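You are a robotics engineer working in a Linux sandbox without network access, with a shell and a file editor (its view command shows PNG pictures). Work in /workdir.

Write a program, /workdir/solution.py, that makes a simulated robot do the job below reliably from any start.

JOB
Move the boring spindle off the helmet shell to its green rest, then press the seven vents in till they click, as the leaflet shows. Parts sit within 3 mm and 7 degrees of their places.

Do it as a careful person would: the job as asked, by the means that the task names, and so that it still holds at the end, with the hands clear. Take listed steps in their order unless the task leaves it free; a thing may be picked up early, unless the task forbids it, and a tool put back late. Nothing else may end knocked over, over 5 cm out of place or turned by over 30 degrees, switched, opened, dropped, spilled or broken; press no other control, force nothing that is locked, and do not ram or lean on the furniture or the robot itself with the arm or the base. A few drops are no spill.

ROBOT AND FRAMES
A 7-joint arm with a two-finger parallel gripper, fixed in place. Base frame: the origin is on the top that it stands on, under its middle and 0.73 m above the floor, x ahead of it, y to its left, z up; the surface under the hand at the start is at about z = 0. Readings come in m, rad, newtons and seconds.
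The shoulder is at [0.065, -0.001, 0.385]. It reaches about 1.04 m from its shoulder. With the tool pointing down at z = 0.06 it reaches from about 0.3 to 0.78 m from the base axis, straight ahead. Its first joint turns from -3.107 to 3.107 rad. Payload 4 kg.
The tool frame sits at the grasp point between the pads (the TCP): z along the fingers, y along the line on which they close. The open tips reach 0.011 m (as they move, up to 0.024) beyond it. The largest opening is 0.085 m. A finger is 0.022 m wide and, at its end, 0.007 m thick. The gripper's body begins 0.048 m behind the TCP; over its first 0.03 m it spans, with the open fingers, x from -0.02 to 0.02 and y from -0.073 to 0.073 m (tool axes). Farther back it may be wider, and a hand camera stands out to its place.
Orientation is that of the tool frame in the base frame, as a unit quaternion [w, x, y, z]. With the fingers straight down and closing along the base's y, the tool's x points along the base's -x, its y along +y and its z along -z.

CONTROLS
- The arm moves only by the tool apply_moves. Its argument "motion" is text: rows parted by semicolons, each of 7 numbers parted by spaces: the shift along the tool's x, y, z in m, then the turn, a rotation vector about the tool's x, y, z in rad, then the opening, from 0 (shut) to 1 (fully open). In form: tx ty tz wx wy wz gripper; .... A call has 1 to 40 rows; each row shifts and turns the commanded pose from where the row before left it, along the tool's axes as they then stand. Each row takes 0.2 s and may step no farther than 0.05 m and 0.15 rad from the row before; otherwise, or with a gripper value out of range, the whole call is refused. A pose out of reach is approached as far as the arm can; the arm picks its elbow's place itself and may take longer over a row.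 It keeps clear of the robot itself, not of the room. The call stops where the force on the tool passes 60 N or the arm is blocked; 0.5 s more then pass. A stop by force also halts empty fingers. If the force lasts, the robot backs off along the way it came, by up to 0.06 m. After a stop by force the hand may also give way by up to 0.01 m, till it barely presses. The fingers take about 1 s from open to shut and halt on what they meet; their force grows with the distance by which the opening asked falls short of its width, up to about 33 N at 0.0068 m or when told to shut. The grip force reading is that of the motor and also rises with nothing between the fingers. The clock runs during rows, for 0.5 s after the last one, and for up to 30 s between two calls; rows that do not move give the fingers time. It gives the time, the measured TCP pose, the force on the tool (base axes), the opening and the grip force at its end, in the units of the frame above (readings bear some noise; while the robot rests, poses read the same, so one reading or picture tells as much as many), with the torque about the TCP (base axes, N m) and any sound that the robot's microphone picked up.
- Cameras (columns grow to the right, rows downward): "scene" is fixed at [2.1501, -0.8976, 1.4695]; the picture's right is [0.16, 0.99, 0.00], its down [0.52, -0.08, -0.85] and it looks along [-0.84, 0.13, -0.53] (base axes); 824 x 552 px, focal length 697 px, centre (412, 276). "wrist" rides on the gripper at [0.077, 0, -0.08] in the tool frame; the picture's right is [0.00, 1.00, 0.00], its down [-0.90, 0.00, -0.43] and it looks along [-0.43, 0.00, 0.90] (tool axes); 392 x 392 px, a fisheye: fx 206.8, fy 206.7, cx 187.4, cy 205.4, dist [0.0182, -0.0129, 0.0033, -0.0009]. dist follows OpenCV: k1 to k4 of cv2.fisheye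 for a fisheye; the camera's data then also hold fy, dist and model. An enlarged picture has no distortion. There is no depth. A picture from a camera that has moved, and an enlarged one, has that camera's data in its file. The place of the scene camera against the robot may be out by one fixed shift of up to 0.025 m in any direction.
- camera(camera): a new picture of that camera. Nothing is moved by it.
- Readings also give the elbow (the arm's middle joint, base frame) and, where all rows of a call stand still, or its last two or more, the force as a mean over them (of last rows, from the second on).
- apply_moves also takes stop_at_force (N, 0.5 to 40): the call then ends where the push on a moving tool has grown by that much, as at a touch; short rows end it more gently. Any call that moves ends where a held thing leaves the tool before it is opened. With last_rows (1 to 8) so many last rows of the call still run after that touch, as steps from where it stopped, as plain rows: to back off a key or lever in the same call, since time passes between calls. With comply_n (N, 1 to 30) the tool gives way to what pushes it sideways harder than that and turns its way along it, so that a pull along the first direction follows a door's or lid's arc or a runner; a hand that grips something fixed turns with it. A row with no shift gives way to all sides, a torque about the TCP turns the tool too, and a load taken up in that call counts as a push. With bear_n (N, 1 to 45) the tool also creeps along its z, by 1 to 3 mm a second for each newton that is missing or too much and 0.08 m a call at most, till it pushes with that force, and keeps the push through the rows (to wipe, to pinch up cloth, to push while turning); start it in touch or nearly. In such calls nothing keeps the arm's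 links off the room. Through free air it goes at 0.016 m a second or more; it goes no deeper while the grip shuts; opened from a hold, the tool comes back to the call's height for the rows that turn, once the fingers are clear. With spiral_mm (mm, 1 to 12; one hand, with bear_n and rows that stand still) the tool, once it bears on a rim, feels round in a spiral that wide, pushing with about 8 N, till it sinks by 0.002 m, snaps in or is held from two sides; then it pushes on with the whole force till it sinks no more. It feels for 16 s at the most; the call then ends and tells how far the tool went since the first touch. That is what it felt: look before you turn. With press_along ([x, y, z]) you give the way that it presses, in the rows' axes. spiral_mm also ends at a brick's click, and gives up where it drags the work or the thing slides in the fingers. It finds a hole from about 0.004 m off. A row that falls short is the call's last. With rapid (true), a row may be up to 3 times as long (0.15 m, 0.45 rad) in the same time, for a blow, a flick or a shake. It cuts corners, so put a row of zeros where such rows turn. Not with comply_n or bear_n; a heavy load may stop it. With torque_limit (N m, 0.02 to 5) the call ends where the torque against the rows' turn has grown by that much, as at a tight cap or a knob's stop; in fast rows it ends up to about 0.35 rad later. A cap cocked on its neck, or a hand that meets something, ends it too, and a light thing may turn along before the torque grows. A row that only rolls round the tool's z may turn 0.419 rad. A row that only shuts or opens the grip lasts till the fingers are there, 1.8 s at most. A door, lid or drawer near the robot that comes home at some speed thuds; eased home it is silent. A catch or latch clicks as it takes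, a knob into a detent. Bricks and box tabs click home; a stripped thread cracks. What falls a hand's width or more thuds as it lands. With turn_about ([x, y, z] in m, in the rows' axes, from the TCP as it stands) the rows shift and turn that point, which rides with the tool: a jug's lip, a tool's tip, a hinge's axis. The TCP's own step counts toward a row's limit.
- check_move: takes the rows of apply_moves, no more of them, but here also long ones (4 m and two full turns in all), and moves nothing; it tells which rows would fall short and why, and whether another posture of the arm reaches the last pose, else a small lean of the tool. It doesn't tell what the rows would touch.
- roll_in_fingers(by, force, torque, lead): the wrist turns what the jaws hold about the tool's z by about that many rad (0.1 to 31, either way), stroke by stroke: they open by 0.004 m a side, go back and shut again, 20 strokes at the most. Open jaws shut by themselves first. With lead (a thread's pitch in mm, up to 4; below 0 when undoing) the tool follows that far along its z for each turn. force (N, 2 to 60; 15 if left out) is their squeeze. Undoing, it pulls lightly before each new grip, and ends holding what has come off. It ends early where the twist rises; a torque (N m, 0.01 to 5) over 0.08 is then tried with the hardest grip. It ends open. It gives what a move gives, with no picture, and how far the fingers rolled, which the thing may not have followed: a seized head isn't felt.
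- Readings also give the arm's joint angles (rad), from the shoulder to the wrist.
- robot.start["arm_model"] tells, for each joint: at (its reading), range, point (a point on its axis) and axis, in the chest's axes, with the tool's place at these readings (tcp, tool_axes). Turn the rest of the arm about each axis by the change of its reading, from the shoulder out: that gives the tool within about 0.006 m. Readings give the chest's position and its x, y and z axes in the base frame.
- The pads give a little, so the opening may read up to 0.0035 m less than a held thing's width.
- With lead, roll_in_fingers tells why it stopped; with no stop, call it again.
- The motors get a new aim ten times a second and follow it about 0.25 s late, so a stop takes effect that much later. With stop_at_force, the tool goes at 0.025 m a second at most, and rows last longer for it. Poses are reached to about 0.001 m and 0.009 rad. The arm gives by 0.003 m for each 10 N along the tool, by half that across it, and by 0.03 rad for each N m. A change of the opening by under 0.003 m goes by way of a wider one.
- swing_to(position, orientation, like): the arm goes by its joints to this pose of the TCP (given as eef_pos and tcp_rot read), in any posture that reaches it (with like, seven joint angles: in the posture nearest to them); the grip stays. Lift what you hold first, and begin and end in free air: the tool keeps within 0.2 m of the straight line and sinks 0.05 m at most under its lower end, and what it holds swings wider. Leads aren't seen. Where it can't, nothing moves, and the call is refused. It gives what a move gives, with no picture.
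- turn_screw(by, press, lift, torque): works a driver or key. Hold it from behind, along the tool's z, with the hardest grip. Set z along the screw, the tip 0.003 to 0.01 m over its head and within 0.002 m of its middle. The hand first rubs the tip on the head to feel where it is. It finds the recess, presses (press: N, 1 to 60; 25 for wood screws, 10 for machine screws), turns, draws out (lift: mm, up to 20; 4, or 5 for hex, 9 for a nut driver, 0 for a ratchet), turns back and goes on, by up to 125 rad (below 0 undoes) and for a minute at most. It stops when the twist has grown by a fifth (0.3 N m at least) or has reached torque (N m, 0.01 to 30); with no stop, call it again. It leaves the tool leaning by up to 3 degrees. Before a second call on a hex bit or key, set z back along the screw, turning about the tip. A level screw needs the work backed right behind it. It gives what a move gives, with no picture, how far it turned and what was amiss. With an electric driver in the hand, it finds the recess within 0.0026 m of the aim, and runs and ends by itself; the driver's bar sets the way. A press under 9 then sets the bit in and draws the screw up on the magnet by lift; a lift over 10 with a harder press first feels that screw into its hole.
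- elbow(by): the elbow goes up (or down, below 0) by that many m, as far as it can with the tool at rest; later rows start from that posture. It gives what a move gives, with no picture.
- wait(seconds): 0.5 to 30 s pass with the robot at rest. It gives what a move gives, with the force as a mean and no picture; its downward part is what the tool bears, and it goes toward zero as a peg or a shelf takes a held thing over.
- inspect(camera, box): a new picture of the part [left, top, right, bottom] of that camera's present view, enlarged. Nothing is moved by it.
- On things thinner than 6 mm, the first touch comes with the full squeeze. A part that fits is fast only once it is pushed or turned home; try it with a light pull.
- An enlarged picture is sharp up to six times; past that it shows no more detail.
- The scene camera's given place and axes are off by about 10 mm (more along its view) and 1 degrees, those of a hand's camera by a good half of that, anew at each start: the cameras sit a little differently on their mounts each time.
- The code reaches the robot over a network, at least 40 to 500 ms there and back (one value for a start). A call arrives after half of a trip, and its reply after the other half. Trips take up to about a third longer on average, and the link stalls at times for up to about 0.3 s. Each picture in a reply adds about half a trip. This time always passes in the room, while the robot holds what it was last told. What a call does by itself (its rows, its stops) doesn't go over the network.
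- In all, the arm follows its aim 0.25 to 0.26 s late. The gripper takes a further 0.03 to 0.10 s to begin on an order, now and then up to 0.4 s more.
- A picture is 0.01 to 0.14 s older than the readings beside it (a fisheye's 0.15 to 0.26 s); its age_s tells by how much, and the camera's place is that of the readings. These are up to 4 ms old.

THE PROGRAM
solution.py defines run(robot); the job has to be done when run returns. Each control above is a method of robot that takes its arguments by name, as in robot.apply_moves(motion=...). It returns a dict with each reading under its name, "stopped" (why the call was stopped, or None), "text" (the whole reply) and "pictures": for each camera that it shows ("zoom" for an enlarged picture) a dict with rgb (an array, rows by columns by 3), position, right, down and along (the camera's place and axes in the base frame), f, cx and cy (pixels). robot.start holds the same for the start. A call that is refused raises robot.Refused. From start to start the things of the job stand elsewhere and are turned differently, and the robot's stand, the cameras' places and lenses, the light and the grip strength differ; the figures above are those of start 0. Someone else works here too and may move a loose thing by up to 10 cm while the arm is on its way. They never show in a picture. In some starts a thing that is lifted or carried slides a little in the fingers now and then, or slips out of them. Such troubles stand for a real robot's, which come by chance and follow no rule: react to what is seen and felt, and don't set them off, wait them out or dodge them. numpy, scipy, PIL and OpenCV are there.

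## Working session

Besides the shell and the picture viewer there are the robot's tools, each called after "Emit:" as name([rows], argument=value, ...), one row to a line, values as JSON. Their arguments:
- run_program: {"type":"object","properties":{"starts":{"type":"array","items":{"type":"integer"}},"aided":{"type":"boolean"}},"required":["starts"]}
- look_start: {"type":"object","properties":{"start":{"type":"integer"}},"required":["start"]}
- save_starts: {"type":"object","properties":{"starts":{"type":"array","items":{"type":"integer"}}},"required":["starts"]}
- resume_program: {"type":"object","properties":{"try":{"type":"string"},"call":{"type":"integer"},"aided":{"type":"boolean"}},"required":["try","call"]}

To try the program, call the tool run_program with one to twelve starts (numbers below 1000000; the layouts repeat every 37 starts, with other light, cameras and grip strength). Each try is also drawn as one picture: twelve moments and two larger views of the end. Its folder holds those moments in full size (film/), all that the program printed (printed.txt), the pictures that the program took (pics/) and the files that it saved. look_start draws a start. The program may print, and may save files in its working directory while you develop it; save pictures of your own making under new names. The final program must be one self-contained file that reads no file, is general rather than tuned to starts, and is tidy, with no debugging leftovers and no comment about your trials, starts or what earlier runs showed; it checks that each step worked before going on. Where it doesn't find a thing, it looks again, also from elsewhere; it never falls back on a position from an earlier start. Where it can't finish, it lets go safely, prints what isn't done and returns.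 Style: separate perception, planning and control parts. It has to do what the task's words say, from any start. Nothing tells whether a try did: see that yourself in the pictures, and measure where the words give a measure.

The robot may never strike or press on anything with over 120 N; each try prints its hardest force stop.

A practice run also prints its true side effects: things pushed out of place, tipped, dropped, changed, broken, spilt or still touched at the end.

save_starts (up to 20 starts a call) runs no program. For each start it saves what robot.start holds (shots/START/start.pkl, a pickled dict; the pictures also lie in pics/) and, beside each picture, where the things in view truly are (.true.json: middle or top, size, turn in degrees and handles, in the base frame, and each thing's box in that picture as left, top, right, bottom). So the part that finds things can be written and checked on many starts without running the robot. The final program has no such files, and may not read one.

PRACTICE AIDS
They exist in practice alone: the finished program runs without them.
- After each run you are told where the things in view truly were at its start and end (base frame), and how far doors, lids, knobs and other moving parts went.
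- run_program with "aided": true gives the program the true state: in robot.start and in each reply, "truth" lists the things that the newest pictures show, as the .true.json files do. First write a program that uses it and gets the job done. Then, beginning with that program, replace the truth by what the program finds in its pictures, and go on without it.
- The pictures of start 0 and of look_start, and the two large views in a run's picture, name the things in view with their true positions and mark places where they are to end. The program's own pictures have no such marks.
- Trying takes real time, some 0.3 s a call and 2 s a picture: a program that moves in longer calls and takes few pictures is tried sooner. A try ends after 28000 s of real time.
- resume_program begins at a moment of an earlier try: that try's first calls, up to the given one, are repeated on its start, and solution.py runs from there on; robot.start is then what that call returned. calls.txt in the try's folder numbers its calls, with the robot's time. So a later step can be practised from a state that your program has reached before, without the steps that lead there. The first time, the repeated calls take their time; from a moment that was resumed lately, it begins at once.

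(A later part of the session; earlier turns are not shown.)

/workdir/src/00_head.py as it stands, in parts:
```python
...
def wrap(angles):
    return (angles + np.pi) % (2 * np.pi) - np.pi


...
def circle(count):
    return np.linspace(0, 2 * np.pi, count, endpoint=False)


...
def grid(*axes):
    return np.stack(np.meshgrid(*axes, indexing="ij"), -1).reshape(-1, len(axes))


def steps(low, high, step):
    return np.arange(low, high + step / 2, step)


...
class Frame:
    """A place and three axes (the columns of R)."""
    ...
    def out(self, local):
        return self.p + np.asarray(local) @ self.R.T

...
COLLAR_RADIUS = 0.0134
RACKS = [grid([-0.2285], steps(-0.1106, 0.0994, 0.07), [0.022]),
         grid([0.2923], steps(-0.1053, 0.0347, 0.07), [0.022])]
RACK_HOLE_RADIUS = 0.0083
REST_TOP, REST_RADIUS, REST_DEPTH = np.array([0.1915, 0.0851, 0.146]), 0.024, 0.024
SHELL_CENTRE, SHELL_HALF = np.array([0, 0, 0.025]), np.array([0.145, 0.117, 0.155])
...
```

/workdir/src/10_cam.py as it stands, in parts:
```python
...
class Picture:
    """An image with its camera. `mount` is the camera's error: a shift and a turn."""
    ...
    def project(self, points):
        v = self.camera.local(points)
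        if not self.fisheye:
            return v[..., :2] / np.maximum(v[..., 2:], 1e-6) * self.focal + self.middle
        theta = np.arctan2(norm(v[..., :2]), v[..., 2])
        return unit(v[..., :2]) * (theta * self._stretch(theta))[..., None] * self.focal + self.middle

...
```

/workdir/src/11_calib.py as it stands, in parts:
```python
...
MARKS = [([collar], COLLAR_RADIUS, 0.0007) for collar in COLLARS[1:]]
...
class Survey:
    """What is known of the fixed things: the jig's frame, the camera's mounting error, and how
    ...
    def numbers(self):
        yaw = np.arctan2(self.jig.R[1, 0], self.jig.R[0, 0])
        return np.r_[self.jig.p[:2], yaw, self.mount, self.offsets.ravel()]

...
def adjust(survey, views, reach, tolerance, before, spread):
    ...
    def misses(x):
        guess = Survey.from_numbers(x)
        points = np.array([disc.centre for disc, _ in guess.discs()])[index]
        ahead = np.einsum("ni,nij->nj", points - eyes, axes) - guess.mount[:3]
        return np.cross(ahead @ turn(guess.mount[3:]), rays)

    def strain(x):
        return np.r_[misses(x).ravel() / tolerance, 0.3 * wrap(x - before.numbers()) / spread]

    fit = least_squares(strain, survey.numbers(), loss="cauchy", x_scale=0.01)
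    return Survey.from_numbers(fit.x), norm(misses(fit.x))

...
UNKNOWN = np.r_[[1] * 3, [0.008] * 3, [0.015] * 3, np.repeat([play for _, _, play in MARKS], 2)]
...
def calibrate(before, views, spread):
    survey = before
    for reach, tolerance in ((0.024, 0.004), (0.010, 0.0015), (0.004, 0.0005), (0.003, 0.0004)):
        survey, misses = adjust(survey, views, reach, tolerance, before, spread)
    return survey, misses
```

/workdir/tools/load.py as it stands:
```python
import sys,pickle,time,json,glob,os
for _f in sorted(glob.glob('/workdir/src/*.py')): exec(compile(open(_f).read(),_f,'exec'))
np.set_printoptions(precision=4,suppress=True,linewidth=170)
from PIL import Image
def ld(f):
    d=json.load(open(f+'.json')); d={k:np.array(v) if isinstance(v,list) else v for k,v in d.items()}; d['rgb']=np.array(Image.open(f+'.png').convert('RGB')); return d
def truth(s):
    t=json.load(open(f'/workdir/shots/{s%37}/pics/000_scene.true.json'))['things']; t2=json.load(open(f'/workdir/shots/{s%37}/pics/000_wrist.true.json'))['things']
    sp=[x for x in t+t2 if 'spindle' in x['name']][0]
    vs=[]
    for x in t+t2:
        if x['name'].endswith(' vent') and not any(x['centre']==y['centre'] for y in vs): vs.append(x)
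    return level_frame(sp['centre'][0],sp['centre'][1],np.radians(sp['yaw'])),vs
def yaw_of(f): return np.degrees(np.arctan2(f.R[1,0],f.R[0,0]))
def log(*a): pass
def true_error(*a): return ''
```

```bash
cd /workdir && ls runs/015_start19/pics | head -60 | tr '\n' ' '; cat > /tmp/a.py <<'E'
exec(open('/workdir/tools/load.py').read())
J,_=truth(19)
holes=J.out(np.concatenate(RACKS))
ims=[]
for f in sorted(glob.glob('runs/015_start19/pics/*.png'))[1:17]:
    p=Picture(ld(f[:-4]),np.array([-0.0033,-0.0004,0.0055,0.0066,-0.0002,0.0046])); im=p.rgb.astype(np.uint8).copy()
    for h in p.project(holes): 
        if np.abs(h).max()<5000: cv2.circle(im,tuple(int(v) for v in h),3,(255,0,0),-1)
    ims.append(cv2.resize(im,(400,400)))
ims+=[ims[0]*0]*(16-len(ims))
Image.fromarray(np.concatenate([np.concatenate(ims[i:i+4],1) for i in range(0,16,4)],0)).save('view/a.png')
E
python /tmp/a.py
```

```text
000_scene.json 000_scene.png 000_wrist.json 000_wrist.png 003_wrist.json 003_wrist.png 007_wrist.json 007_wrist.png 010_wrist.json 010_wrist.png 014_wrist.json 014_wrist.png 017_wrist.json 017_wrist.png 021_wrist.json 021_wrist.png 025_zoom.json 025_zoom.png 026_zoom.json 026_zoom.png 027_zoom.json 027_zoom.png 031_zoom.json 031_zoom.png 032_zoom.json 032_zoom.png 037_zoom.json 037_zoom.png 038_zoom.json 038_zoom.png 039_zoom.json 039_zoom.png 046_zoom.json 046_zoom.png 047_zoom.json 047_zoom.png 048_zoom.json 048_zoom.png 052_wrist.json 052_wrist.png 053_zoom.json 053_zoom.png 
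```

View /workdir/view/a.png

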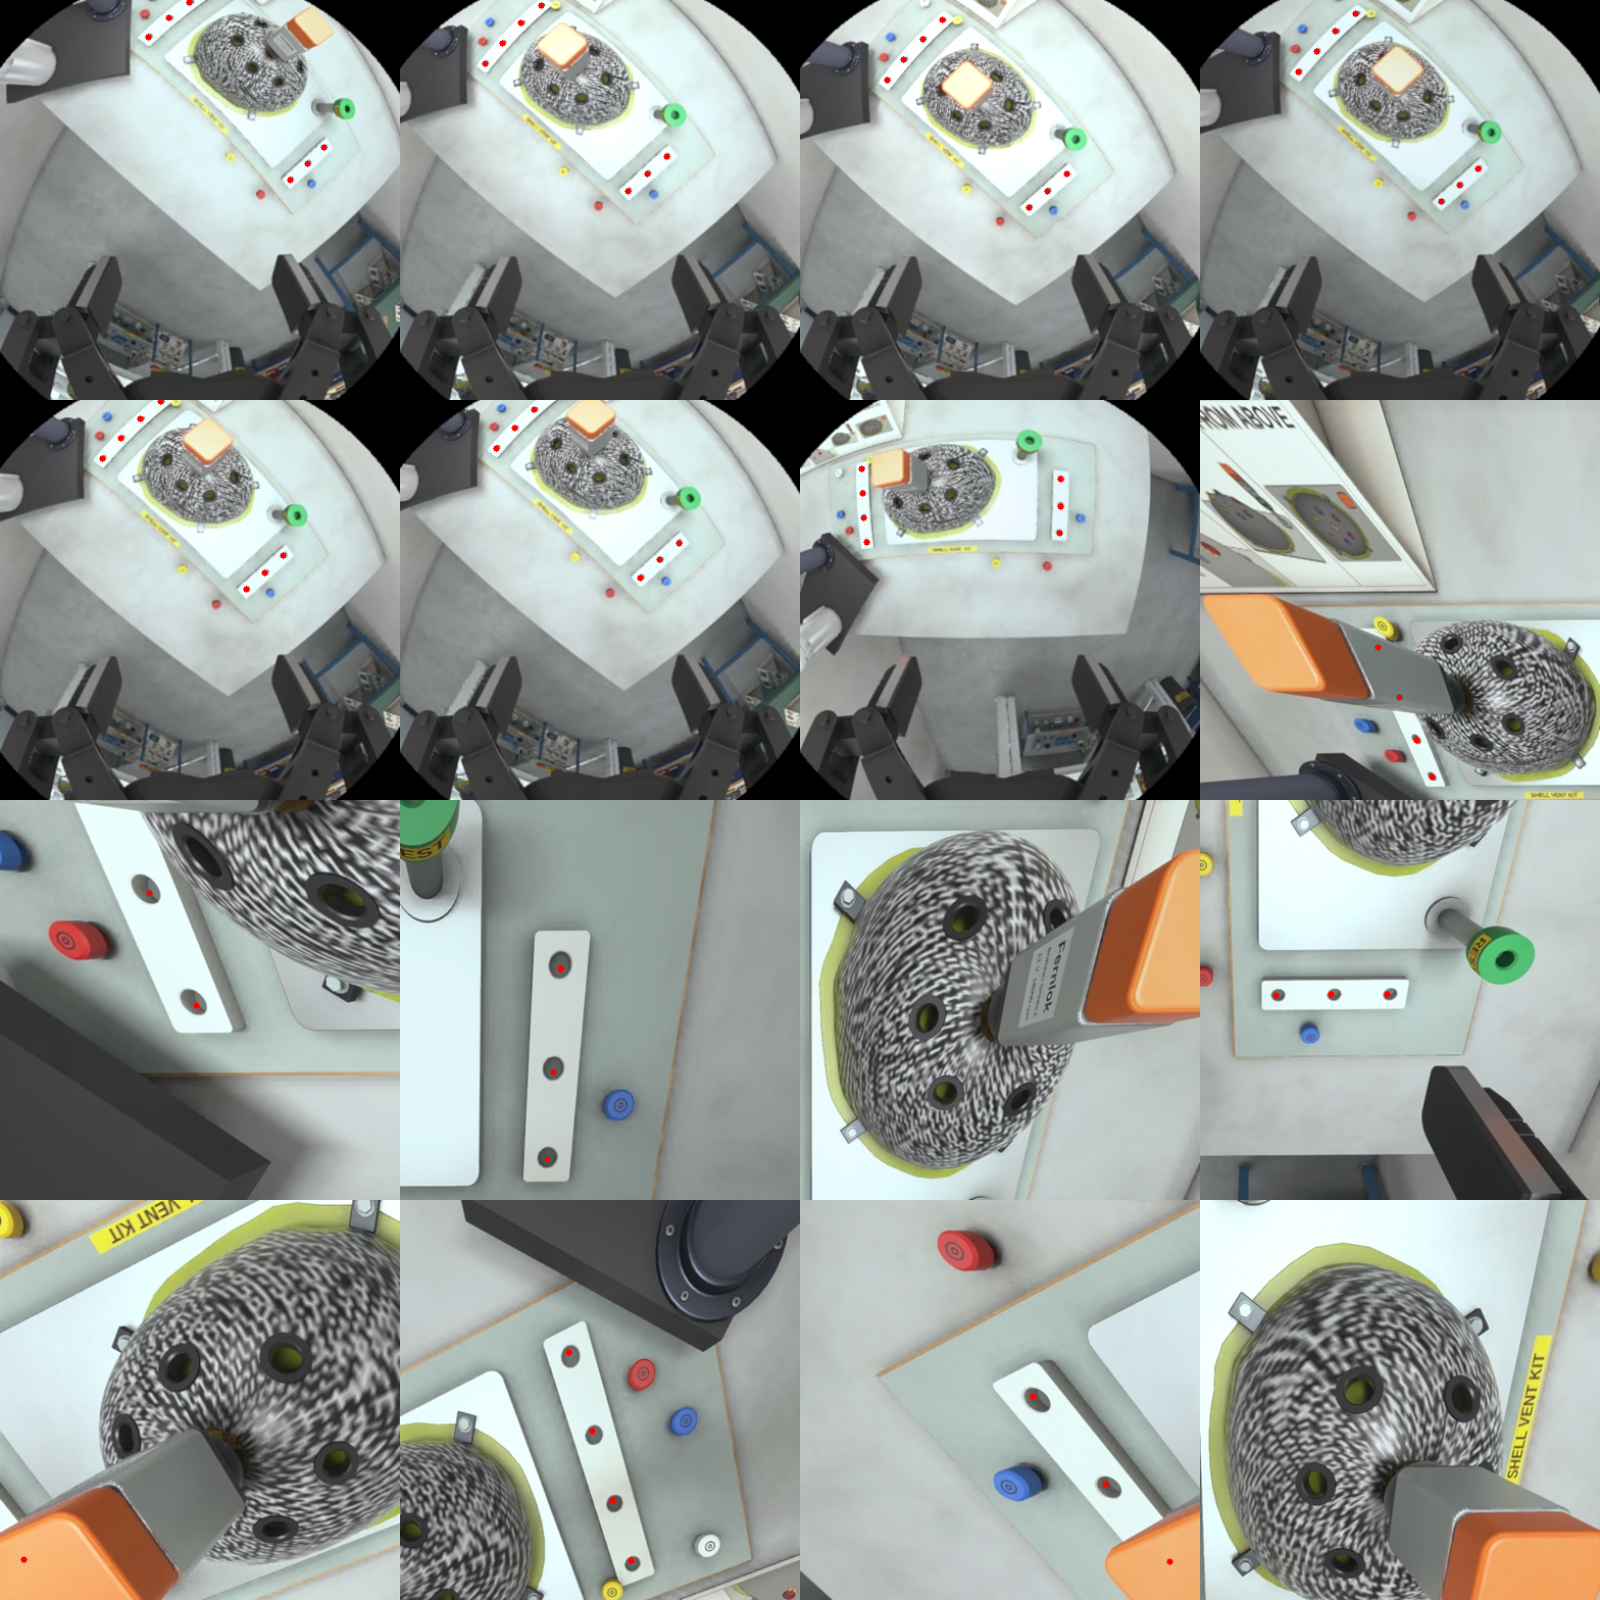

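```bash
cd /workdir && python - <<'E'
p='src/11_calib.py'; s=open(p).read()
s=s.replace('''        return np.r_[misses(x).ravel() / tolerance, 0.3 * wrap(x - before.numbers()) / spread]

    fit = least_squares(strain, survey.numbers(), loss="cauchy", x_scale=0.01)
''','''        return np.r_[np.arctan(misses(x).ravel() / tolerance), 0.3 * wrap(x - before.numbers()) / spread]

    fit = least_squares(strain, survey.numbers(), x_scale=0.01)
''')
open(p,'w').write(s)
p='src/00_head.py'; s=open(p).read()
s=s.replace("grid([-0.2285], steps(-0.1106, 0.0994, 0.07)","grid([-0.2278], steps(-0.1093, 0.1007, 0.07)").replace("steps(-0.1053, 0.0347, 0.07)","steps(-0.1046, 0.0354, 0.07)").replace("[0.1915, 0.0851, 0.146]","[0.1919, 0.0853, 0.146]")
open(p,'w').write(s)
E
cat > tools/tcal.py <<'E'
exec(open('/workdir/tools/load.py').read())
for f in sorted(glob.glob(f'runs/{sys.argv[1]}_*/calib.pkl')):
    p,R,views=pickle.load(open(f,'rb')); s=int(f.split('start')[1].split('/')[0]); J,_=truth(s)
    t=time.time(); sv,m=calibrate(Survey(Frame(p,R),np.zeros(6),np.zeros((len(MARKS),2))),views,UNKNOWN)
    print(s,((sv.jig.p-J.p)*1000).round(1)[:2],round(yaw_of(sv.jig)-yaw_of(J),2),(sv.mount*1000).round(1),(sv.offsets.ravel()*1000).round(1),len(m),np.mean(m<.001),round(time.time()-t,1))
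E
python tools/tcal.py 015; python tools/build.py
```

```text
0 [-0.3 -0.4] -0.01 [-1.2  2.2 11.9  3.   0.2 -0.1] [-0.2  0.4 -0.4 -0.1  0.2  0.6 -0.  -0.6  0.5  0.2  0.5 -0.3  0.3 -0.1  1.  -0.1  0.7 -0.5] 25 1.0 1.9
1 [0.3 1.3] 0.01 [ 2.5 -3.7  6.6  4.6  3.9  9.9] [ 0.1  0.1 -0.1  0.1  0.2 -0.  -0.  -0.1  0.1 -0.2  0.  -0.2  0.1 -0.   0.2 -0.2  0.4 -0.3] 34 1.0 2.8
10 [-0.2  1. ] 0.09 [-2.8  2.7 -2.4 -2.9 -6.9 10.2] [-0.  -0.2  0.2  0.1  0.1  0.  -0.   0.3 -0.2 -0.1 -0.2  0.  -0.1  0.1 -0.2 -0.1 -0.3 -0.1] 35 1.0 2.4
14 [-0.2  1.1] 0.05 [-3.1  3.  -1.7  4.4  0.5  5. ] [ 0.  -0.1  0.  -0.  -0.2  0.  -0.1  0.   0.  -0.  -0.  -0.1 -0.2  0.  -0.3  0.1 -0.3 -0.1] 38 1.0 3.6
19 [-1.6  0.3] 0.0 [-3.5 -0.2  5.7  7.4  0.2  4.8] [ 0.1  0.1 -0.2  0.1  0.1  0.1 -0.1 -0.1  0.2 -0.2  0.  -0.2  0.2 -0.   0.7  0.   0.3 -0.2] 30 1.0 2.9
2 [-0.1  0.4] 0.06 [-3.9  1.3  8.2 -1.5 -8.3 -2.7] [-0.   0.4 -0.5  0.2  0.2  0.2 -0.2 -0.4  0.3 -0.1  0.  -0.3  0.3 -0.7 -0.  -0.5  0.1 -0.2] 32 0.96875 3.0
21 [-0.5  0.5] 0.02 [-2.9 -5.  -2.  -1.1 -3.  -1.2] [-0.  -0.2 -0.1 -0.3 -0.4 -0.1  0.2 -0.1 -0.2  0.2  0.2  0.2  0.   0.  -0.1  0.6  0.2  0.1] 31 1.0 1.9
23 [0.6 0.3] 0.03 [ 2.5 -5.7  0.4  6.8 -0.   2. ] [-0.  -0.  -0.  -0.1 -0.3  0.  -0.1 -0.1  0.1  0.   0.1 -0.1  0.1  0.   0.2  0.3  0.3  0.1] 32 1.0 1.9
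28 [-1.5  0.2] -0.03 [ -1.   -2.8  -7.    2.4   5.2 -13.5] [ 0.1 -0.1  0.1 -0.  -0.1 -0.1  0.2  0.1 -0.3 -0.1  0.2  0.3 -0.1 -0.  -0.1  0.2 -0.1 -0.1] 27 1.0 1.6
3 [-0.5 -0.1] 0.0 [ 2.   4.8 -6.7  7.2 -1.1 -8. ] [-0.   0.1  0.1  0.1 -0.1  0.2  0.2  0.1 -0.1 -0.   0.1  0.2  0.1 -0.1  0.1 -0.  -0.1 -0.1] 24 1.0 3.0
5 [-0.1  0.9] -0.01 [-3.   3.2 -4.1 -2.9  1.4  5.4] [ 0.2 -0.3  0.3  0.   0.  -0.2  0.2  0.3 -0.2 -0.2 -0.   0.1 -0.3  0.4  0.   0.1 -0.1 -0.1] 33 1.0 1.9
2025 lines
```

Emit:
run_program(starts=[2,27], aided=true)

```text
start 2: the program ran to its end; ended at 3361 s after 1522 calls; force stops 0; side effects: vent4 on the floor; picture: runs/016_start2/film.png
truly, at the start (base frame, m): boring spindle middle [0.363, 0.327, 0.242], turned 0.0 degrees; red vent middle [0.183, 0.146, 0.011], turned -15.0 degrees; blue vent middle [0.734, 0.216, 0.021], turned 133.0 degrees; yellow vent middle [0.068, 0.395, 0.021], turned 80.0 degrees; yellow vent middle [0.465, 0.145, 0.011], turned 169.0 degrees; blue vent middle [0.085, 0.311, 0.022], turned -93.0 degrees; red vent middle [0.721, 0.292, 0.021], turned -128.0 degrees; white vent middle [0.307, 0.142, 0.011], turned 120.0 degrees
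truly, at the end (base frame, m): boring spindle middle [0.555, 0.413, 0.206], turned 0.0 degrees; red vent middle [0.183, 0.146, 0.011], turned -15.0 degrees; blue vent middle [0.362, 0.277, 0.169], turned 50.0 degrees; yellow vent middle [0.307, 0.295, 0.168], turned 126.0 degrees; blue vent middle [1.655, 0.124, -0.718], turned 36.0 degrees; red vent middle [0.721, 0.292, 0.021], turned -128.0 degrees; white vent middle [0.364, 0.327, 0.183], turned 63.0 degrees; helmet shell jig middle [0.398, 0.328, 0.095], turned 0.0 degrees
calibrated [0.3629 0.3277 0.    ] -0.00309902532602766
solution.py:540: RuntimeWarning: invalid value encountered in divide
  return float(np.min(support @ shares / shares.sum(0)))
SETBACK there was no free way to go
SETBACK there was no free way to go
put down [0.5129 0.0777 0.0165] [0. 0. 1.]
SETBACK the grip on the vent failed
SETBACK what was held slipped out of the fingers
SETBACK no blue vent was found where it can be gripped
SETBACK no blue vent was found where it can be gripped
SETBACK no blue vent was found where it can be gripped
SETBACK no blue vent was found where it can be gripped
SETBACK no blue vent was found where it can be gripped
SETBACK no blue vent was found where it can be gripped
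SETBACK no blue vent was found where it can be gripped
SETBACK no blue vent was found where it can be gripped
SETBACK no blue vent was found where it can be gripped
SETBACK no blue vent was found where it can be gripped
SETBACK no blue vent was found where it can be gripped
Stopped, as no blue vent was found where it can be gripped. Not done: blue vent, red vent, red vent.

start 27: the program ran to its end; ended at 2900 s after 1495 calls; force stops 0; side effects: vent3 on the floor; picture: runs/016_start27/film.png
truly, at the start (base frame, m): boring spindle middle [0.453, 0.01, 0.242], turned -45.0 degrees; red vent middle [0.195, 0.133, 0.021], turned 84.0 degrees; blue vent middle [0.425, -0.295, 0.011], turned 58.0 degrees; yellow vent middle [0.152, 0.17, 0.021], turned 43.0 degrees; yellow vent middle [0.533, -0.353, 0.012], turned 107.0 degrees; blue vent middle [0.33, 0.165, 0.022], turned 22.0 degrees; red vent middle [0.739, -0.081, 0.021], turned 21.0 degrees; white vent middle [0.266, 0.263, 0.021], turned 142.0 degrees; helmet shell jig middle [0.478, -0.014, 0.095], turned -45.0 degrees
truly, at the end (base frame, m): boring spindle middle [0.649, -0.065, 0.206], turned -46.0 degrees; red vent middle [0.195, 0.133, 0.021], turned 84.0 degrees; blue vent middle [0.425, -0.295, 0.011], turned 58.0 degrees; yellow vent middle [0.39, 0.027, 0.168], turned 44.0 degrees; blue vent middle [0.33, 0.165, 0.022], turned 22.0 degrees; red vent middle [0.739, -0.081, 0.021], turned 21.0 degrees; white vent middle [0.453, 0.01, 0.183], turned -163.0 degrees
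calibrated [0.4528 0.0104 0.    ] -44.93292890282497
SETBACK what was held slipped out of the fingers
SETBACK what was held slipped out of the fingers
SETBACK no yellow vent was found where it can be gripped
SETBACK no yellow vent was found where it can be gripped
SETBACK no yellow vent was found where it can be gripped
SETBACK no yellow vent was found where it can be gripped
SETBACK no yellow vent was found where it can be gripped
SETBACK no yellow vent was found where it can be gripped
SETBACK no yellow vent was found where it can be gripped
SETBACK no yellow vent was found where it can be gripped
SETBACK no yellow vent was found where it can be gripped
SETBACK no yellow vent was found where it can be gripped
SETBACK no yellow vent was found where it can be gripped
SETBACK no yellow vent was found where it can be gripped
Stopped, as no yellow vent was found where it can be gripped. Not done: yellow vent, blue vent, blue vent, red vent, red vent.
```

```bash
cd /workdir; n=$(grep -n "SETBACK what was held" runs/016_start2/log.txt | head -1 | cut -d: -f1); head -$((n+8)) runs/016_start2/log.txt | grep -v "like\|  saw\|  tile" | cut -c1-260 | tail -n 110
```

```text
   move [0.2926 0.2825 0.2038] miss [ 0.5237 -0.4839  0.3782] F [-0.1, 0.7, 0.8] w 0.0236 q [0.997, 0.382, -0.033, 2.22, 0.454, 0.433, 2.765] t 430.6 
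   move [0.2974 0.2865 0.1924] miss [-2.4673 -1.8759  5.5848] F [-0.2, -0.9, 0.6] w 0.0236 q [1.002, 0.401, -0.026, 2.218, 0.466, 0.415, 2.751] t 432.9 stopped in row 8: the force on the tool changed by as much a
   spiral: : [0.0022, 0.0028, -0.0053]
ch
   move [0.2949 0.2846 0.198 ] miss [ 2.3  2.6 -5.5] F [0.0, 0.4, 0.7] w 0.0236 q [1.023, 0.422, -0.017, 2.217, 0.524, 0.407, 2.697] t 443.9 stopped in row 5: it sank and bears again, or is held from t  snap
   move [0.3001 0.2896 0.1856] miss [-2.9165 -2.5301  6.7437] F [0.0, -0.6, 1.3] w 0.0236 q [1.021, 0.422, -0.019, 2.215, 0.527, 0.408, 2.691] t 446.8 stopped in row 8: the force on the tool changed by as much a
pushed -0.000231067807750801  snap
   move [0.2972 0.2871 0.1923] miss [0. 0. 0.] F [-0.6, -0.5, 0.3] w 0.0236 q [1.021, 0.424, -0.021, 2.215, 0.525, 0.408, 2.693] t 447.9 
   move [0.2972 0.2871 0.1923] miss [0.  0.1 0. ] F [-1.1, 0.0, 0.3] w 0.0356 q [1.021, 0.424, -0.021, 2.215, 0.525, 0.408, 2.691] t 449.1 
   move [0.2788 0.2717 0.2362] miss [ 0.3268  0.054  -0.2715] F [-0.1, -0.3, -0.3] w 0.0356 q [0.977, 0.281, -0.103, 2.227, 0.452, 0.541, 2.752] t 450.4 
   move [0.2788 0.2717 0.2362] miss [ 0.4268  0.354  -0.5715] F [-0.4, 0.0, 0.2] w 0.0417 q [0.977, 0.283, -0.105, 2.225, 0.45, 0.543, 2.754] t 451.9 
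SEAT 0.57 yellow [-0.6662 -0.5216  0.962 ] proud 0.001249793466086728 tilt 0.621624595432919 [-0.0576 -0.0339  0.1735] [-0.3776 -0.3015  0.8755]  snap | true yel err [0.7 0.7 0.6] tilt 29 (mine 29) yaw 126.0
  route 2
   move [0.2238 0.0482 0.162 ] miss [-0.2656 -0.89   -0.1107] F [-0.7, -0.1, -0.1] w 0.0417 q [0.703, 0.571, 0.243, 2.33, 0.042, 0.716, 2.499] t 457.3 
   move [0.4672 0.1198 0.0871] miss [ 0.4416  0.2623 -0.2992] F [-1.1, -0.1, 0.0] w 0.0417 q [-0.056, 0.845, -0.04, 1.969, -0.869, 0.541, 2.485] t 461.0 
pick yellow [0.4658 0.1443 0.0157] [-0.0139  0.0385  0.9992] cost 1.5609735452041664 held [-0.008 -0.     0.02 ] [ 0.4581 -0.     -0.8889] 0.042
   move [0.4648 0.1199 0.0869] miss [ 0.6366 -0.2642  0.0698] F [-0.4, 0.3, -0.9] w 0.0417 q [-0.061, 0.836, -0.045, 2.004, -0.937, 0.506, 2.503] t 468.1 
pick yellow [0.4648 0.1443 0.0156] [-0.0091  0.0086  0.9999] cost 1.1211379603638092 held [-0.008 -0.     0.02 ] [ 0.4306 -0.     -0.9025] 0.042
   move [0.4646 0.1431 0.0371] miss [ 0.2556 -0.4121  0.2148] F [-0.1, 0.0, 0.7] w 0.0417 q [-0.084, 0.97, -0.159, 1.984, -1.026, 0.358, 2.59] t 471.5 
   move [0.4646 0.1431 0.0371] miss [ 0.2556 -0.4121  0.0148] F [0.4, -0.1, 0.1] w 0.024 q [-0.086, 0.972, -0.161, 1.984, -1.028, 0.356, 2.592] t 473.0 
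   move [0.4647 0.1397 0.0483] miss [ 0.0383 -1.3306  0.3646] F [0.6, 1.3, 0.4] w 0.024 q [-0.082, 0.939, -0.14, 1.993, -1.005, 0.386, 2.566] t 474.1 
   move [0.4648 0.1199 0.0869] miss [-0.5634  0.4358  0.2698] F [0.5, 0.9, -0.1] w 0.024 q [-0.063, 0.834, -0.047, 2.007, -0.937, 0.504, 2.505] t 475.3 
  route 2
   move [0.5442 0.373  0.5112] miss [-0.0755  0.5031  0.8355] F [-0.4, 0.8, -0.5] w 0.024 q [0.579, 0.209, 0.086, 1.607, -0.571, 0.607, 1.88] t 478.6 
   move [0.2885 0.3762 0.223 ] miss [-0.2018 -0.094  -0.5598] F [-0.2, 0.2, -0.6] w 0.024 q [1.079, 0.55, 0.033, 1.759, 0.042, 0.873, 1.429] t 481.4 
in hand 0.7 [-0.0074  0.      0.0197] [ 0.4205  0.0098 -0.9072] expected [-0.008 -0.     0.02 ] [ 0.4306 -0.     -0.9025] | true yel err [-0.4  0.5 -1.4] tilt 28 (mine 28) yaw -138.0
   move [0.2967 0.369  0.2033] miss [ 0.4506 -0.2292 -1.3541] F [0.4, -0.4, 0.6] w 0.024 q [1.063, 0.578, 0.035, 1.796, 0.058, 0.801, 1.442] t 485.4 
   move [0.3015 0.365  0.1918] miss [-2.2399  1.1633  5.1524] F [1.7, -0.9, -2.4] w 0.024 q [1.056, 0.585, 0.033, 1.806, 0.061, 0.784, 1.443] t 487.9 stopped in row 8: the force on the tool changed by as much a
   move [0.3043 0.362  0.185 ] miss [-3.3498  2.9087  7.4239] F [-4.9, -2.1, 13.5] w 0.024 q [1.051, 0.593, 0.031, 1.812, 0.065, 0.771, 1.447] t 491.6   snap
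pushed 0.0006417225972787427  snap
   move [0.301  0.3649 0.1924] miss [0.1 0.  0. ] F [-5.5, -1.8, 14.0] w 0.024 q [1.049, 0.593, 0.031, 1.812, 0.065, 0.771, 1.447] t 492.7 
   move [0.301  0.3649 0.1924] miss [ 0.   0.  -0.1] F [-0.5, 1.0, 0.3] w 0.0368 q [1.049, 0.593, 0.03, 1.81, 0.066, 0.773, 1.443] t 494.4 
   move [0.2826 0.3803 0.2363] miss [ 3.4252 -1.556  -5.6715] F [-0.1, 0.2, 0.3] w 0.0368 q [1.086, 0.534, 0.019, 1.756, 0.068, 0.883, 1.403] t 495.6 
   move [0.286  0.3787 0.2306] miss [ 0.4  0.  -0.4] F [-0.1, 0.2, -0.7] w 0.0415 q [1.084, 0.536, 0.019, 1.756, 0.066, 0.885, 1.403] t 496.9 
SEAT 0.59 yellow [-0.8159 -0.05    0.4564] proud 0.0006857763497033929 tilt 0.2509105655441445 [-0.0554  0.0318  0.1732] [-0.3719  0.3089  0.8754]  snap | true yel err [1.  0.2 0.8] tilt 29 (mine 29) yaw -137.0
  route 3
   move [0.4199 0.3682 0.2905] miss [-0.3342  0.5426  0.0078] F [-0.7, 0.1, -0.3] w 0.0415 q [0.901, 0.517, 0.082, 1.562, 0.054, 0.962, 1.531] t 503.0 
   move [0.4905 0.1832 0.1645] miss [-0.708  -0.0689 -0.5313] F [0.8, -1.3, 0.5] w 0.0415 q [0.637, 0.836, 0.002, 1.527, 0.41, 1.087, 1.662] t 505.1 
   move [0.7177 0.2213 0.0985] miss [-0.2994  0.4438 -0.9128] F [0.0, 0.3, -0.4] w 0.0415 q [0.41, 1.068, -0.031, 1.185, 0.417, 0.668, 2.053] t 507.4 
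pick blue [0.7351 0.2166 0.0258] [-0.0476 -0.0078  0.9988] cost 1.1650455266743376 held [0.008  0.     0.0195] [-0.3025 -0.     -0.9532] 0.042
   move [0.7181 0.2236 0.0983] miss [-0.4735 -0.4259  0.1663] F [-1.4, -0.4, 0.1] w 0.0415 q [0.438, 1.086, -0.003, 1.138, 0.405, 0.73, 1.998] t 513.0 
pick blue [0.7344 0.2162 0.0256] [-0.0131  0.006   0.9999] cost 0.8952451290299942 held [ 0.008  -0.      0.0195] [-0.3285  0.     -0.9445] 0.042
   move [0.7352 0.2158 0.0467] miss [ 1.0064 -0.2309 -0.3506] F [0.1, -0.3, 0.5] w 0.0415 q [0.415, 1.203, -0.005, 1.052, 0.415, 0.693, 2.004] t 516.4 
   move [0.7352 0.2158 0.0467] miss [ 0.8064 -0.1309 -0.2506] F [-0.2, -0.4, -0.2] w 0.0241 q [0.417, 1.203, -0.003, 1.054, 0.415, 0.693, 2.002] t 517.9 
   move [0.7327 0.217  0.0582] miss [0.9966 0.5353 1.2318] F [1.1, -0.4, -0.3] w 0.0241 q [0.419, 1.176, -0.009, 1.068, 0.415, 0.707, 2.004] t 519.7 
   move [0.7181 0.2236 0.0983] miss [0.1265 1.2741 0.0663] F [0.9, 1.1, 0.5] w 0.0241 q [0.436, 1.089, -0.016, 1.129, 0.417, 0.737, 1.991] t 520.9 
  route 2
   move [0.5177 0.2285 0.2591] miss [-0.0907  0.2238  0.494 ] F [-0.2, 0.4, 0.3] w 0.0241 q [0.358, 0.49, -0.065, 1.756, -0.099, 0.677, 1.349] t 524.1 
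   move [0.3624 0.2426 0.218 ] miss [0.0262 0.6344 0.1568] F [0.5, 0.8, 0.0] w 0.0241 q [0.435, 0.428, -0.031, 2.073, -0.445, 0.632, 1.271] t 526.2 
in hand 0.68 [ 0.0081 -0.0005  0.0187] [-0.3288  0.0089 -0.9443] expected [ 0.008  -0.      0.0195] [-0.3285  0.     -0.9445] | true blu err [-0.6 -0.2 -0.6] tilt 35 (mine 34) yaw 50.0
   move [0.3626 0.255  0.199 ] miss [0.1745 0.4561 0.1809] F [0.1, 0.2, 0.0] w 0.0241 q [0.456, 0.475, -0.049, 2.084, -0.468, 0.557, 1.265] t 530.1 
   move [0.3626 0.2624 0.1883] miss [-0.7259 -3.9539  4.0309] F [0.5, -0.9, -3.2] w 0.0241 q [0.466, 0.492, -0.052, 2.084, -0.466, 0.539, 1.257] t 532.4 stopped in row 7: the force on the tool changed by as much a
   move [0.3619 0.266  0.1811] miss [ 0.1996 -4.923   7.4103] F [-1.0, -2.8, -1.1] w 0.0241 q [0.461, 0.508, -0.061, 2.075, -0.466, 0.541, 1.258] t 536.2 stopped in row 14: the force on the tool changed by as much   snap
pushed 0.0008960525165026106  snap
   move [0.3621 0.2611 0.1885] miss [0. 0. 0.] F [-2.1, -4.7, -2.0] w 0.0241 q [0.463, 0.508, -0.059, 2.073, -0.464, 0.543, 1.255] t 537.2 
   move [0.3621 0.2611 0.1885] miss [0.1 0.  0. ] F [0.0, -0.3, -0.2] w 0.0366 q [0.463, 0.508, -0.059, 2.072, -0.464, 0.545, 1.255] t 539.1 
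   move [0.3621 0.233  0.2298] miss [ 0.9015 -0.0845 -0.0463] F [-0.6, 0.2, -0.8] w 0.0366 q [0.403, 0.394, -0.04, 2.073, -0.422, 0.663, 1.267] t 540.5 
   move [0.3621 0.233  0.2298] miss [ 0.8015  0.1155 -0.2463] F [0.7, -0.4, -0.4] w 0.0419 q [0.403, 0.396, -0.04, 2.073, -0.422, 0.663, 1.267] t 541.8 
SEAT 0.45 blue [ 0.0157 -0.9936  0.9157] proud 0.0013159245084488982 tilt 2.4976892376913513 [-0.0003 -0.0537  0.1732] [ 0.0257 -0.5327  0.8459]  snap | true blu err [ 0.6  0.5 -0.4] tilt 33 (mine 34) yaw 50.0
  route 2
   move [0.2089 0.1342 0.2479] miss [ 0.2179  0.5152 -0.1319] F [0.7, 1.2, -1.0] w 0.0419 q [0.787, 0.7, -0.593, 2.019, 0.501, 1.445, 0.483] t 547.9 
   move [0.0336 0.315  0.0798] miss [ 0.3567 -0.015  -0.1429] F [-0.3, 0.0, 0.2] w 0.0419 q [1.56, 1.285, -0.944, 1.988, 1.299, 1.56, -0.283] t 551.3 
pick blue [0.0807 0.312  0.0221] [-0.9974  0.0642 -0.0316] cost 5.20667407247062 held [0.001  0.     0.0195] [ 0.786  -0.     -0.6183] 0.042
   move [0.0404 0.3136 0.0832] miss [-0.1772 -0.2382  0.4721] F [0.3, 0.3, -0.7] w 0.0419 q [1.477, 1.243, -0.986, 2.066, 1.337, 1.494, -0.264] t 555.7 
pick blue [0.082  0.3117 0.022 ] [-0.9989  0.047   0.0057] cost 4.448110100431228 held [ 0.001 -0.     0.019] [ 0.8158 -0.     -0.5783] 0.042
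   move [0.0719 0.3122 0.0382] miss [0.511  0.046  0.2254] F [0.6, 1.1, -0.7] w 0.0419 q [1.424, 1.332, -0.899, 2.091, 1.475, 1.45, -0.295] t 559.3 
   move [0.0719 0.3122 0.0382] miss [0.311  0.046  0.3254] F [-0.3, -1.2, 0.2] w 0.0236 q [1.424, 1.332, -0.899, 2.091, 1.475, 1.449, -0.295] t 560.8 
   move [0.0673 0.3124 0.0487] miss [ 0.9946 -0.3699  1.3722] F [-0.2, 0.1, 0.5] w 0.0236 q [1.429, 1.307, -0.918, 2.094, 1.445, 1.456, -0.286] t 561.8 
   move [0.0404 0.3136 0.0832] miss [0.4228 0.4618 0.8721] F [0.0, 0.0, -0.2] w 0.0236 q [1.478, 1.239, -0.981, 2.063, 1.333, 1.491, -0.258] t 563.2 
  route 3
   move [0.2506 0.3087 0.2645] miss [0.0107 0.6164 0.7527] F [-0.1, -0.5, 0.6] w 0.0236 q [0.681, 0.855, -0.646, 1.403, 0.321, 1.662, 0.726] t 568.4 
   move [0.4319 0.1987 0.2795] miss [0.5386 0.3493 0.0785] F [-0.5, -0.1, 0.1] w 0.0236 q [-0.014, 1.005, -0.382, 1.15, -0.269, 1.784, 1.932] t 572.9 
   move [0.521  0.0638 0.0667] miss [0.3242 0.0482 0.0287] F [-0.9, 0.2, -0.3] w 0.0236 q [-0.255, 1.321, 0.009, 1.131, -0.625, 1.492, 2.672] t 576.1 
put down [0.5129 0.0777 0.0165] [0. 0. 1.]
in hand 0.93 [ 0.0023 -0.0002  0.0175] [ 0.8143 -0.0061 -0.5804] expected [ 0.001 -0.     0.019] [ 0.8158 -0.     -0.5783] | true blu err [ 0.2 -0.1 -1.2] tilt 0 (mine 0) yaw 128.0
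   move [0.5209 0.0643 0.0328] miss [-0.318   0.0422  0.043 ] F [0.2, 0.2, 0.1] w 0.0236 q [-0.258, 1.391, 0.002, 1.089, -0.62, 1.468, 2.684] t 580.4 
   move [0.5209 0.0643 0.0218] miss [-0.118   0.5422  2.443 ] F [1.0, 1.0, 0.7] w 0.0236 q [-0.258, 1.41, -0.002, 1.075, -0.618, 1.463, 2.686] t 583.6 stopped in row 11: the force on the tool changed by as much 
   move [0.5208 0.0648 0.0242] miss [-0.1  0.  -0.2] F [0.4, 0.4, -0.1] w 0.0417 q [-0.258, 1.41, -0.002, 1.075, -0.618, 1.463, 2.686] t 584.9 
   move [0.5434 0.0261 0.0561] miss [ 1.6295 -0.3896  0.7084] F [0.7, 0.1, -0.6] w 0.0417 q [-0.304, 1.403, 0.007, 0.935, -0.586, 1.604, 2.634] t 586.8 
  route 2
   move [0.5433 0.0601 0.1362] miss [0.5976 0.355  0.4721] F [0.2, -0.6, 0.2] w 0.0417 q [-0.012, 0.935, -0.044, 1.354, -0.155, 1.155, 2.686] t 589.9 
   move [0.5285 0.0687 0.0892] miss [-0.7925  0.3045 -0.0433] F [-0.2, -1.0, -0.1] w 0.0417 q [-0.005, 0.993, -0.059, 1.426, -0.154, 1.028, 2.686] t 591.4 
pick blue [0.5129 0.0777 0.0165] [0. 0. 1.] cost 1.0646743266789183 held [-0.008   0.      0.0195] [ 0.342   0.     -0.9397] 0.042
   move [0.5291 0.0706 0.0883] miss [ 0.1761 -0.229   0.182 ] F [0.1, 0.4, -0.2] w 0.0417 q [0.0, 1.0, -0.065, 1.412, -0.134, 1.038, 2.707] t 596.6 
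pick blue [0.5131 0.0787 0.0156] [-0.0088  0.008   0.9999] cost 0.8975886059901034 held [-0.008   0.      0.0195] [ 0.3528 -0.     -0.9357] 0.042
   move [0.5123 0.0791 0.0366] miss [0.0712 0.0972 1.0649] F [-0.2, -0.1, -0.3] w 0.0417 q [0.019, 1.072, -0.059, 1.47, -0.155, 0.909, 2.723] t 600.1 
   move [0.5123 0.0791 0.0366] miss [0.2712 0.0972 1.2649] F [-0.3, -0.1, -0.3] w 0.0237 q [0.019, 1.07, -0.059, 1.47, -0.157, 0.909, 2.723] t 601.7 
   move [0.5148 0.0779 0.0482] miss [0.2283 0.5297 0.5473] F [-0.1, -0.9, 0.6] w 0.0237 q [0.017, 1.052, -0.061, 1.464, -0.152, 0.932, 2.717] t 602.8 
   move [0.5291 0.0706 0.0883] miss [0.7761 1.171  0.982 ] F [0.1, 0.5, -0.5] w 0.0053 q [0.003, 0.998, -0.065, 1.408, -0.136, 1.042, 2.705] t 604.1 
SETBACK the grip on the vent failed
   move [0.5291 0.0706 0.1383] miss [  1.6761   1.571  -48.418 ] F [0.1, 0.0, 1.4] w 0.0 q [0.0, 0.998, -0.07, 1.408, -0.133, 1.038, 2.702] t 605.1 stopped in row 1: the held thing left the tool; the commande
   move [0.5308 0.0722 0.0899] miss [-0.8  0.  -0.6] F [0.3, 0.4, -0.4] w 0.0416 q [0.0, 1.0, -0.07, 1.408, -0.133, 1.042, 2.7] t 606.8 
  route 2
   move [0.5059 0.1664 0.2691] miss [-0.0735  0.7586 -0.0085] F [-0.6, 0.0, -0.7] w 0.0416 q [0.559, 0.555, -0.133, 1.696, 0.625, 1.031, 2.951] t 617.9 
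   move [0.4239 0.0817 0.0569] miss [-0.3022  0.6785  0.2595] F [0.2, 0.7, -0.1] w 0.0416 q [0.956, 1.286, 0.0, 2.403, 2.032, 1.131, 2.536] t 623.0 
pick blue [0.478  0.0548 0.0073] [-0.0708  0.0353 -0.9969] cost 11.127148891707158 held [-0.006 -0.     0.023] [-0.862 -0.     0.507] 0.042
   move [0.4223 0.0891 0.0518] miss [-0.7418 -0.0159  0.0563] F [-0.4, 0.4, -0.2] w 0.0416 q [1.03, 1.326, -0.014, 2.283, 1.806, 1.114, 2.613] t 628.9 
pick blue [0.4772 0.0553 0.0065] [ 0.0009  0.003  -1.    ] cost 10.86370357483909 held [-0.007   0.      0.0235] [-0.8664 -0.      0.4993] 0.042
   move [0.4629 0.0641 0.0243] miss [ 0.0336 -0.2856  0.5562] F [-0.1, -0.2, -0.5] w 0.0416 q [0.923, 1.395, 0.068, 2.227, 1.958, 1.103, 2.592] t 632.6 
   move [0.4629 0.0641 0.0243] miss [-0.2664  0.0144  0.7562] F [-0.6, 0.1, 0.2] w 0.0234 q [0.923, 1.395, 0.066, 2.227, 1.957, 1.103, 2.592] t 634.0 
   move [0.457  0.0677 0.0323] miss [-0.1719  0.1736  0.2562] F [0.0, -0.7, -0.2] w 0.0234 q [0.939, 1.375, 0.056, 2.244, 1.937, 1.103, 2.597] t 635.1 
   move [0.4223 0.0891 0.0518] miss [-0.4418 -0.2159  1.4563] F [0.8, -0.6, -0.6] w 0.0242 q [1.031, 1.321, -0.01, 2.286, 1.806, 1.11, 2.613] t 636.4 
  route 2
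   move [ 0.4688 -0.0177  0.4186] miss [ 0.4126 -0.1999  0.6938] F [0.6, 0.4, -0.8] w 0.0235 q [0.981, 0.492, 0.307, 2.124, 1.21, 1.361, 1.868] t 642.5 
   move [0.5629 0.0955 0.0699] miss [-25.723  -36.1728  92.3341] F [-0.7, -0.9, -2.8] w 0.0 q [0.464, 0.89, -0.009, 1.538, 0.641, 1.119, 1.229] t 646.0 the held thing left the tool; the commanded pose is now the   thud
SETBACK what was held slipped out of the fingers
   move [0.5372 0.0593 0.2122] miss [ 0.6 -0.7  1.7] F [-0.9, -0.3, -0.2] w 0.0 q [0.454, 0.799, -0.024, 1.524, 0.625, 1.203, 1.29] t 647.3   thud, thud
   move [0.5372 0.0593 0.2122] miss [ 0.8 -0.7  1.6] F [0.4, -0.8, 0.2] w 0.0415 q [0.456, 0.799, -0.023, 1.522, 0.627, 1.204, 1.288] t 648.9 
  route 1
   move [0.5129 0.1107 0.35  ] miss [0.358  0.1231 0.5   ] F [0.0, 0.1, -0.3] w 0.0415 q [0.22, 0.417, -0.024, 1.51, 0.01, 1.21, 1.323] t 655.9 
```

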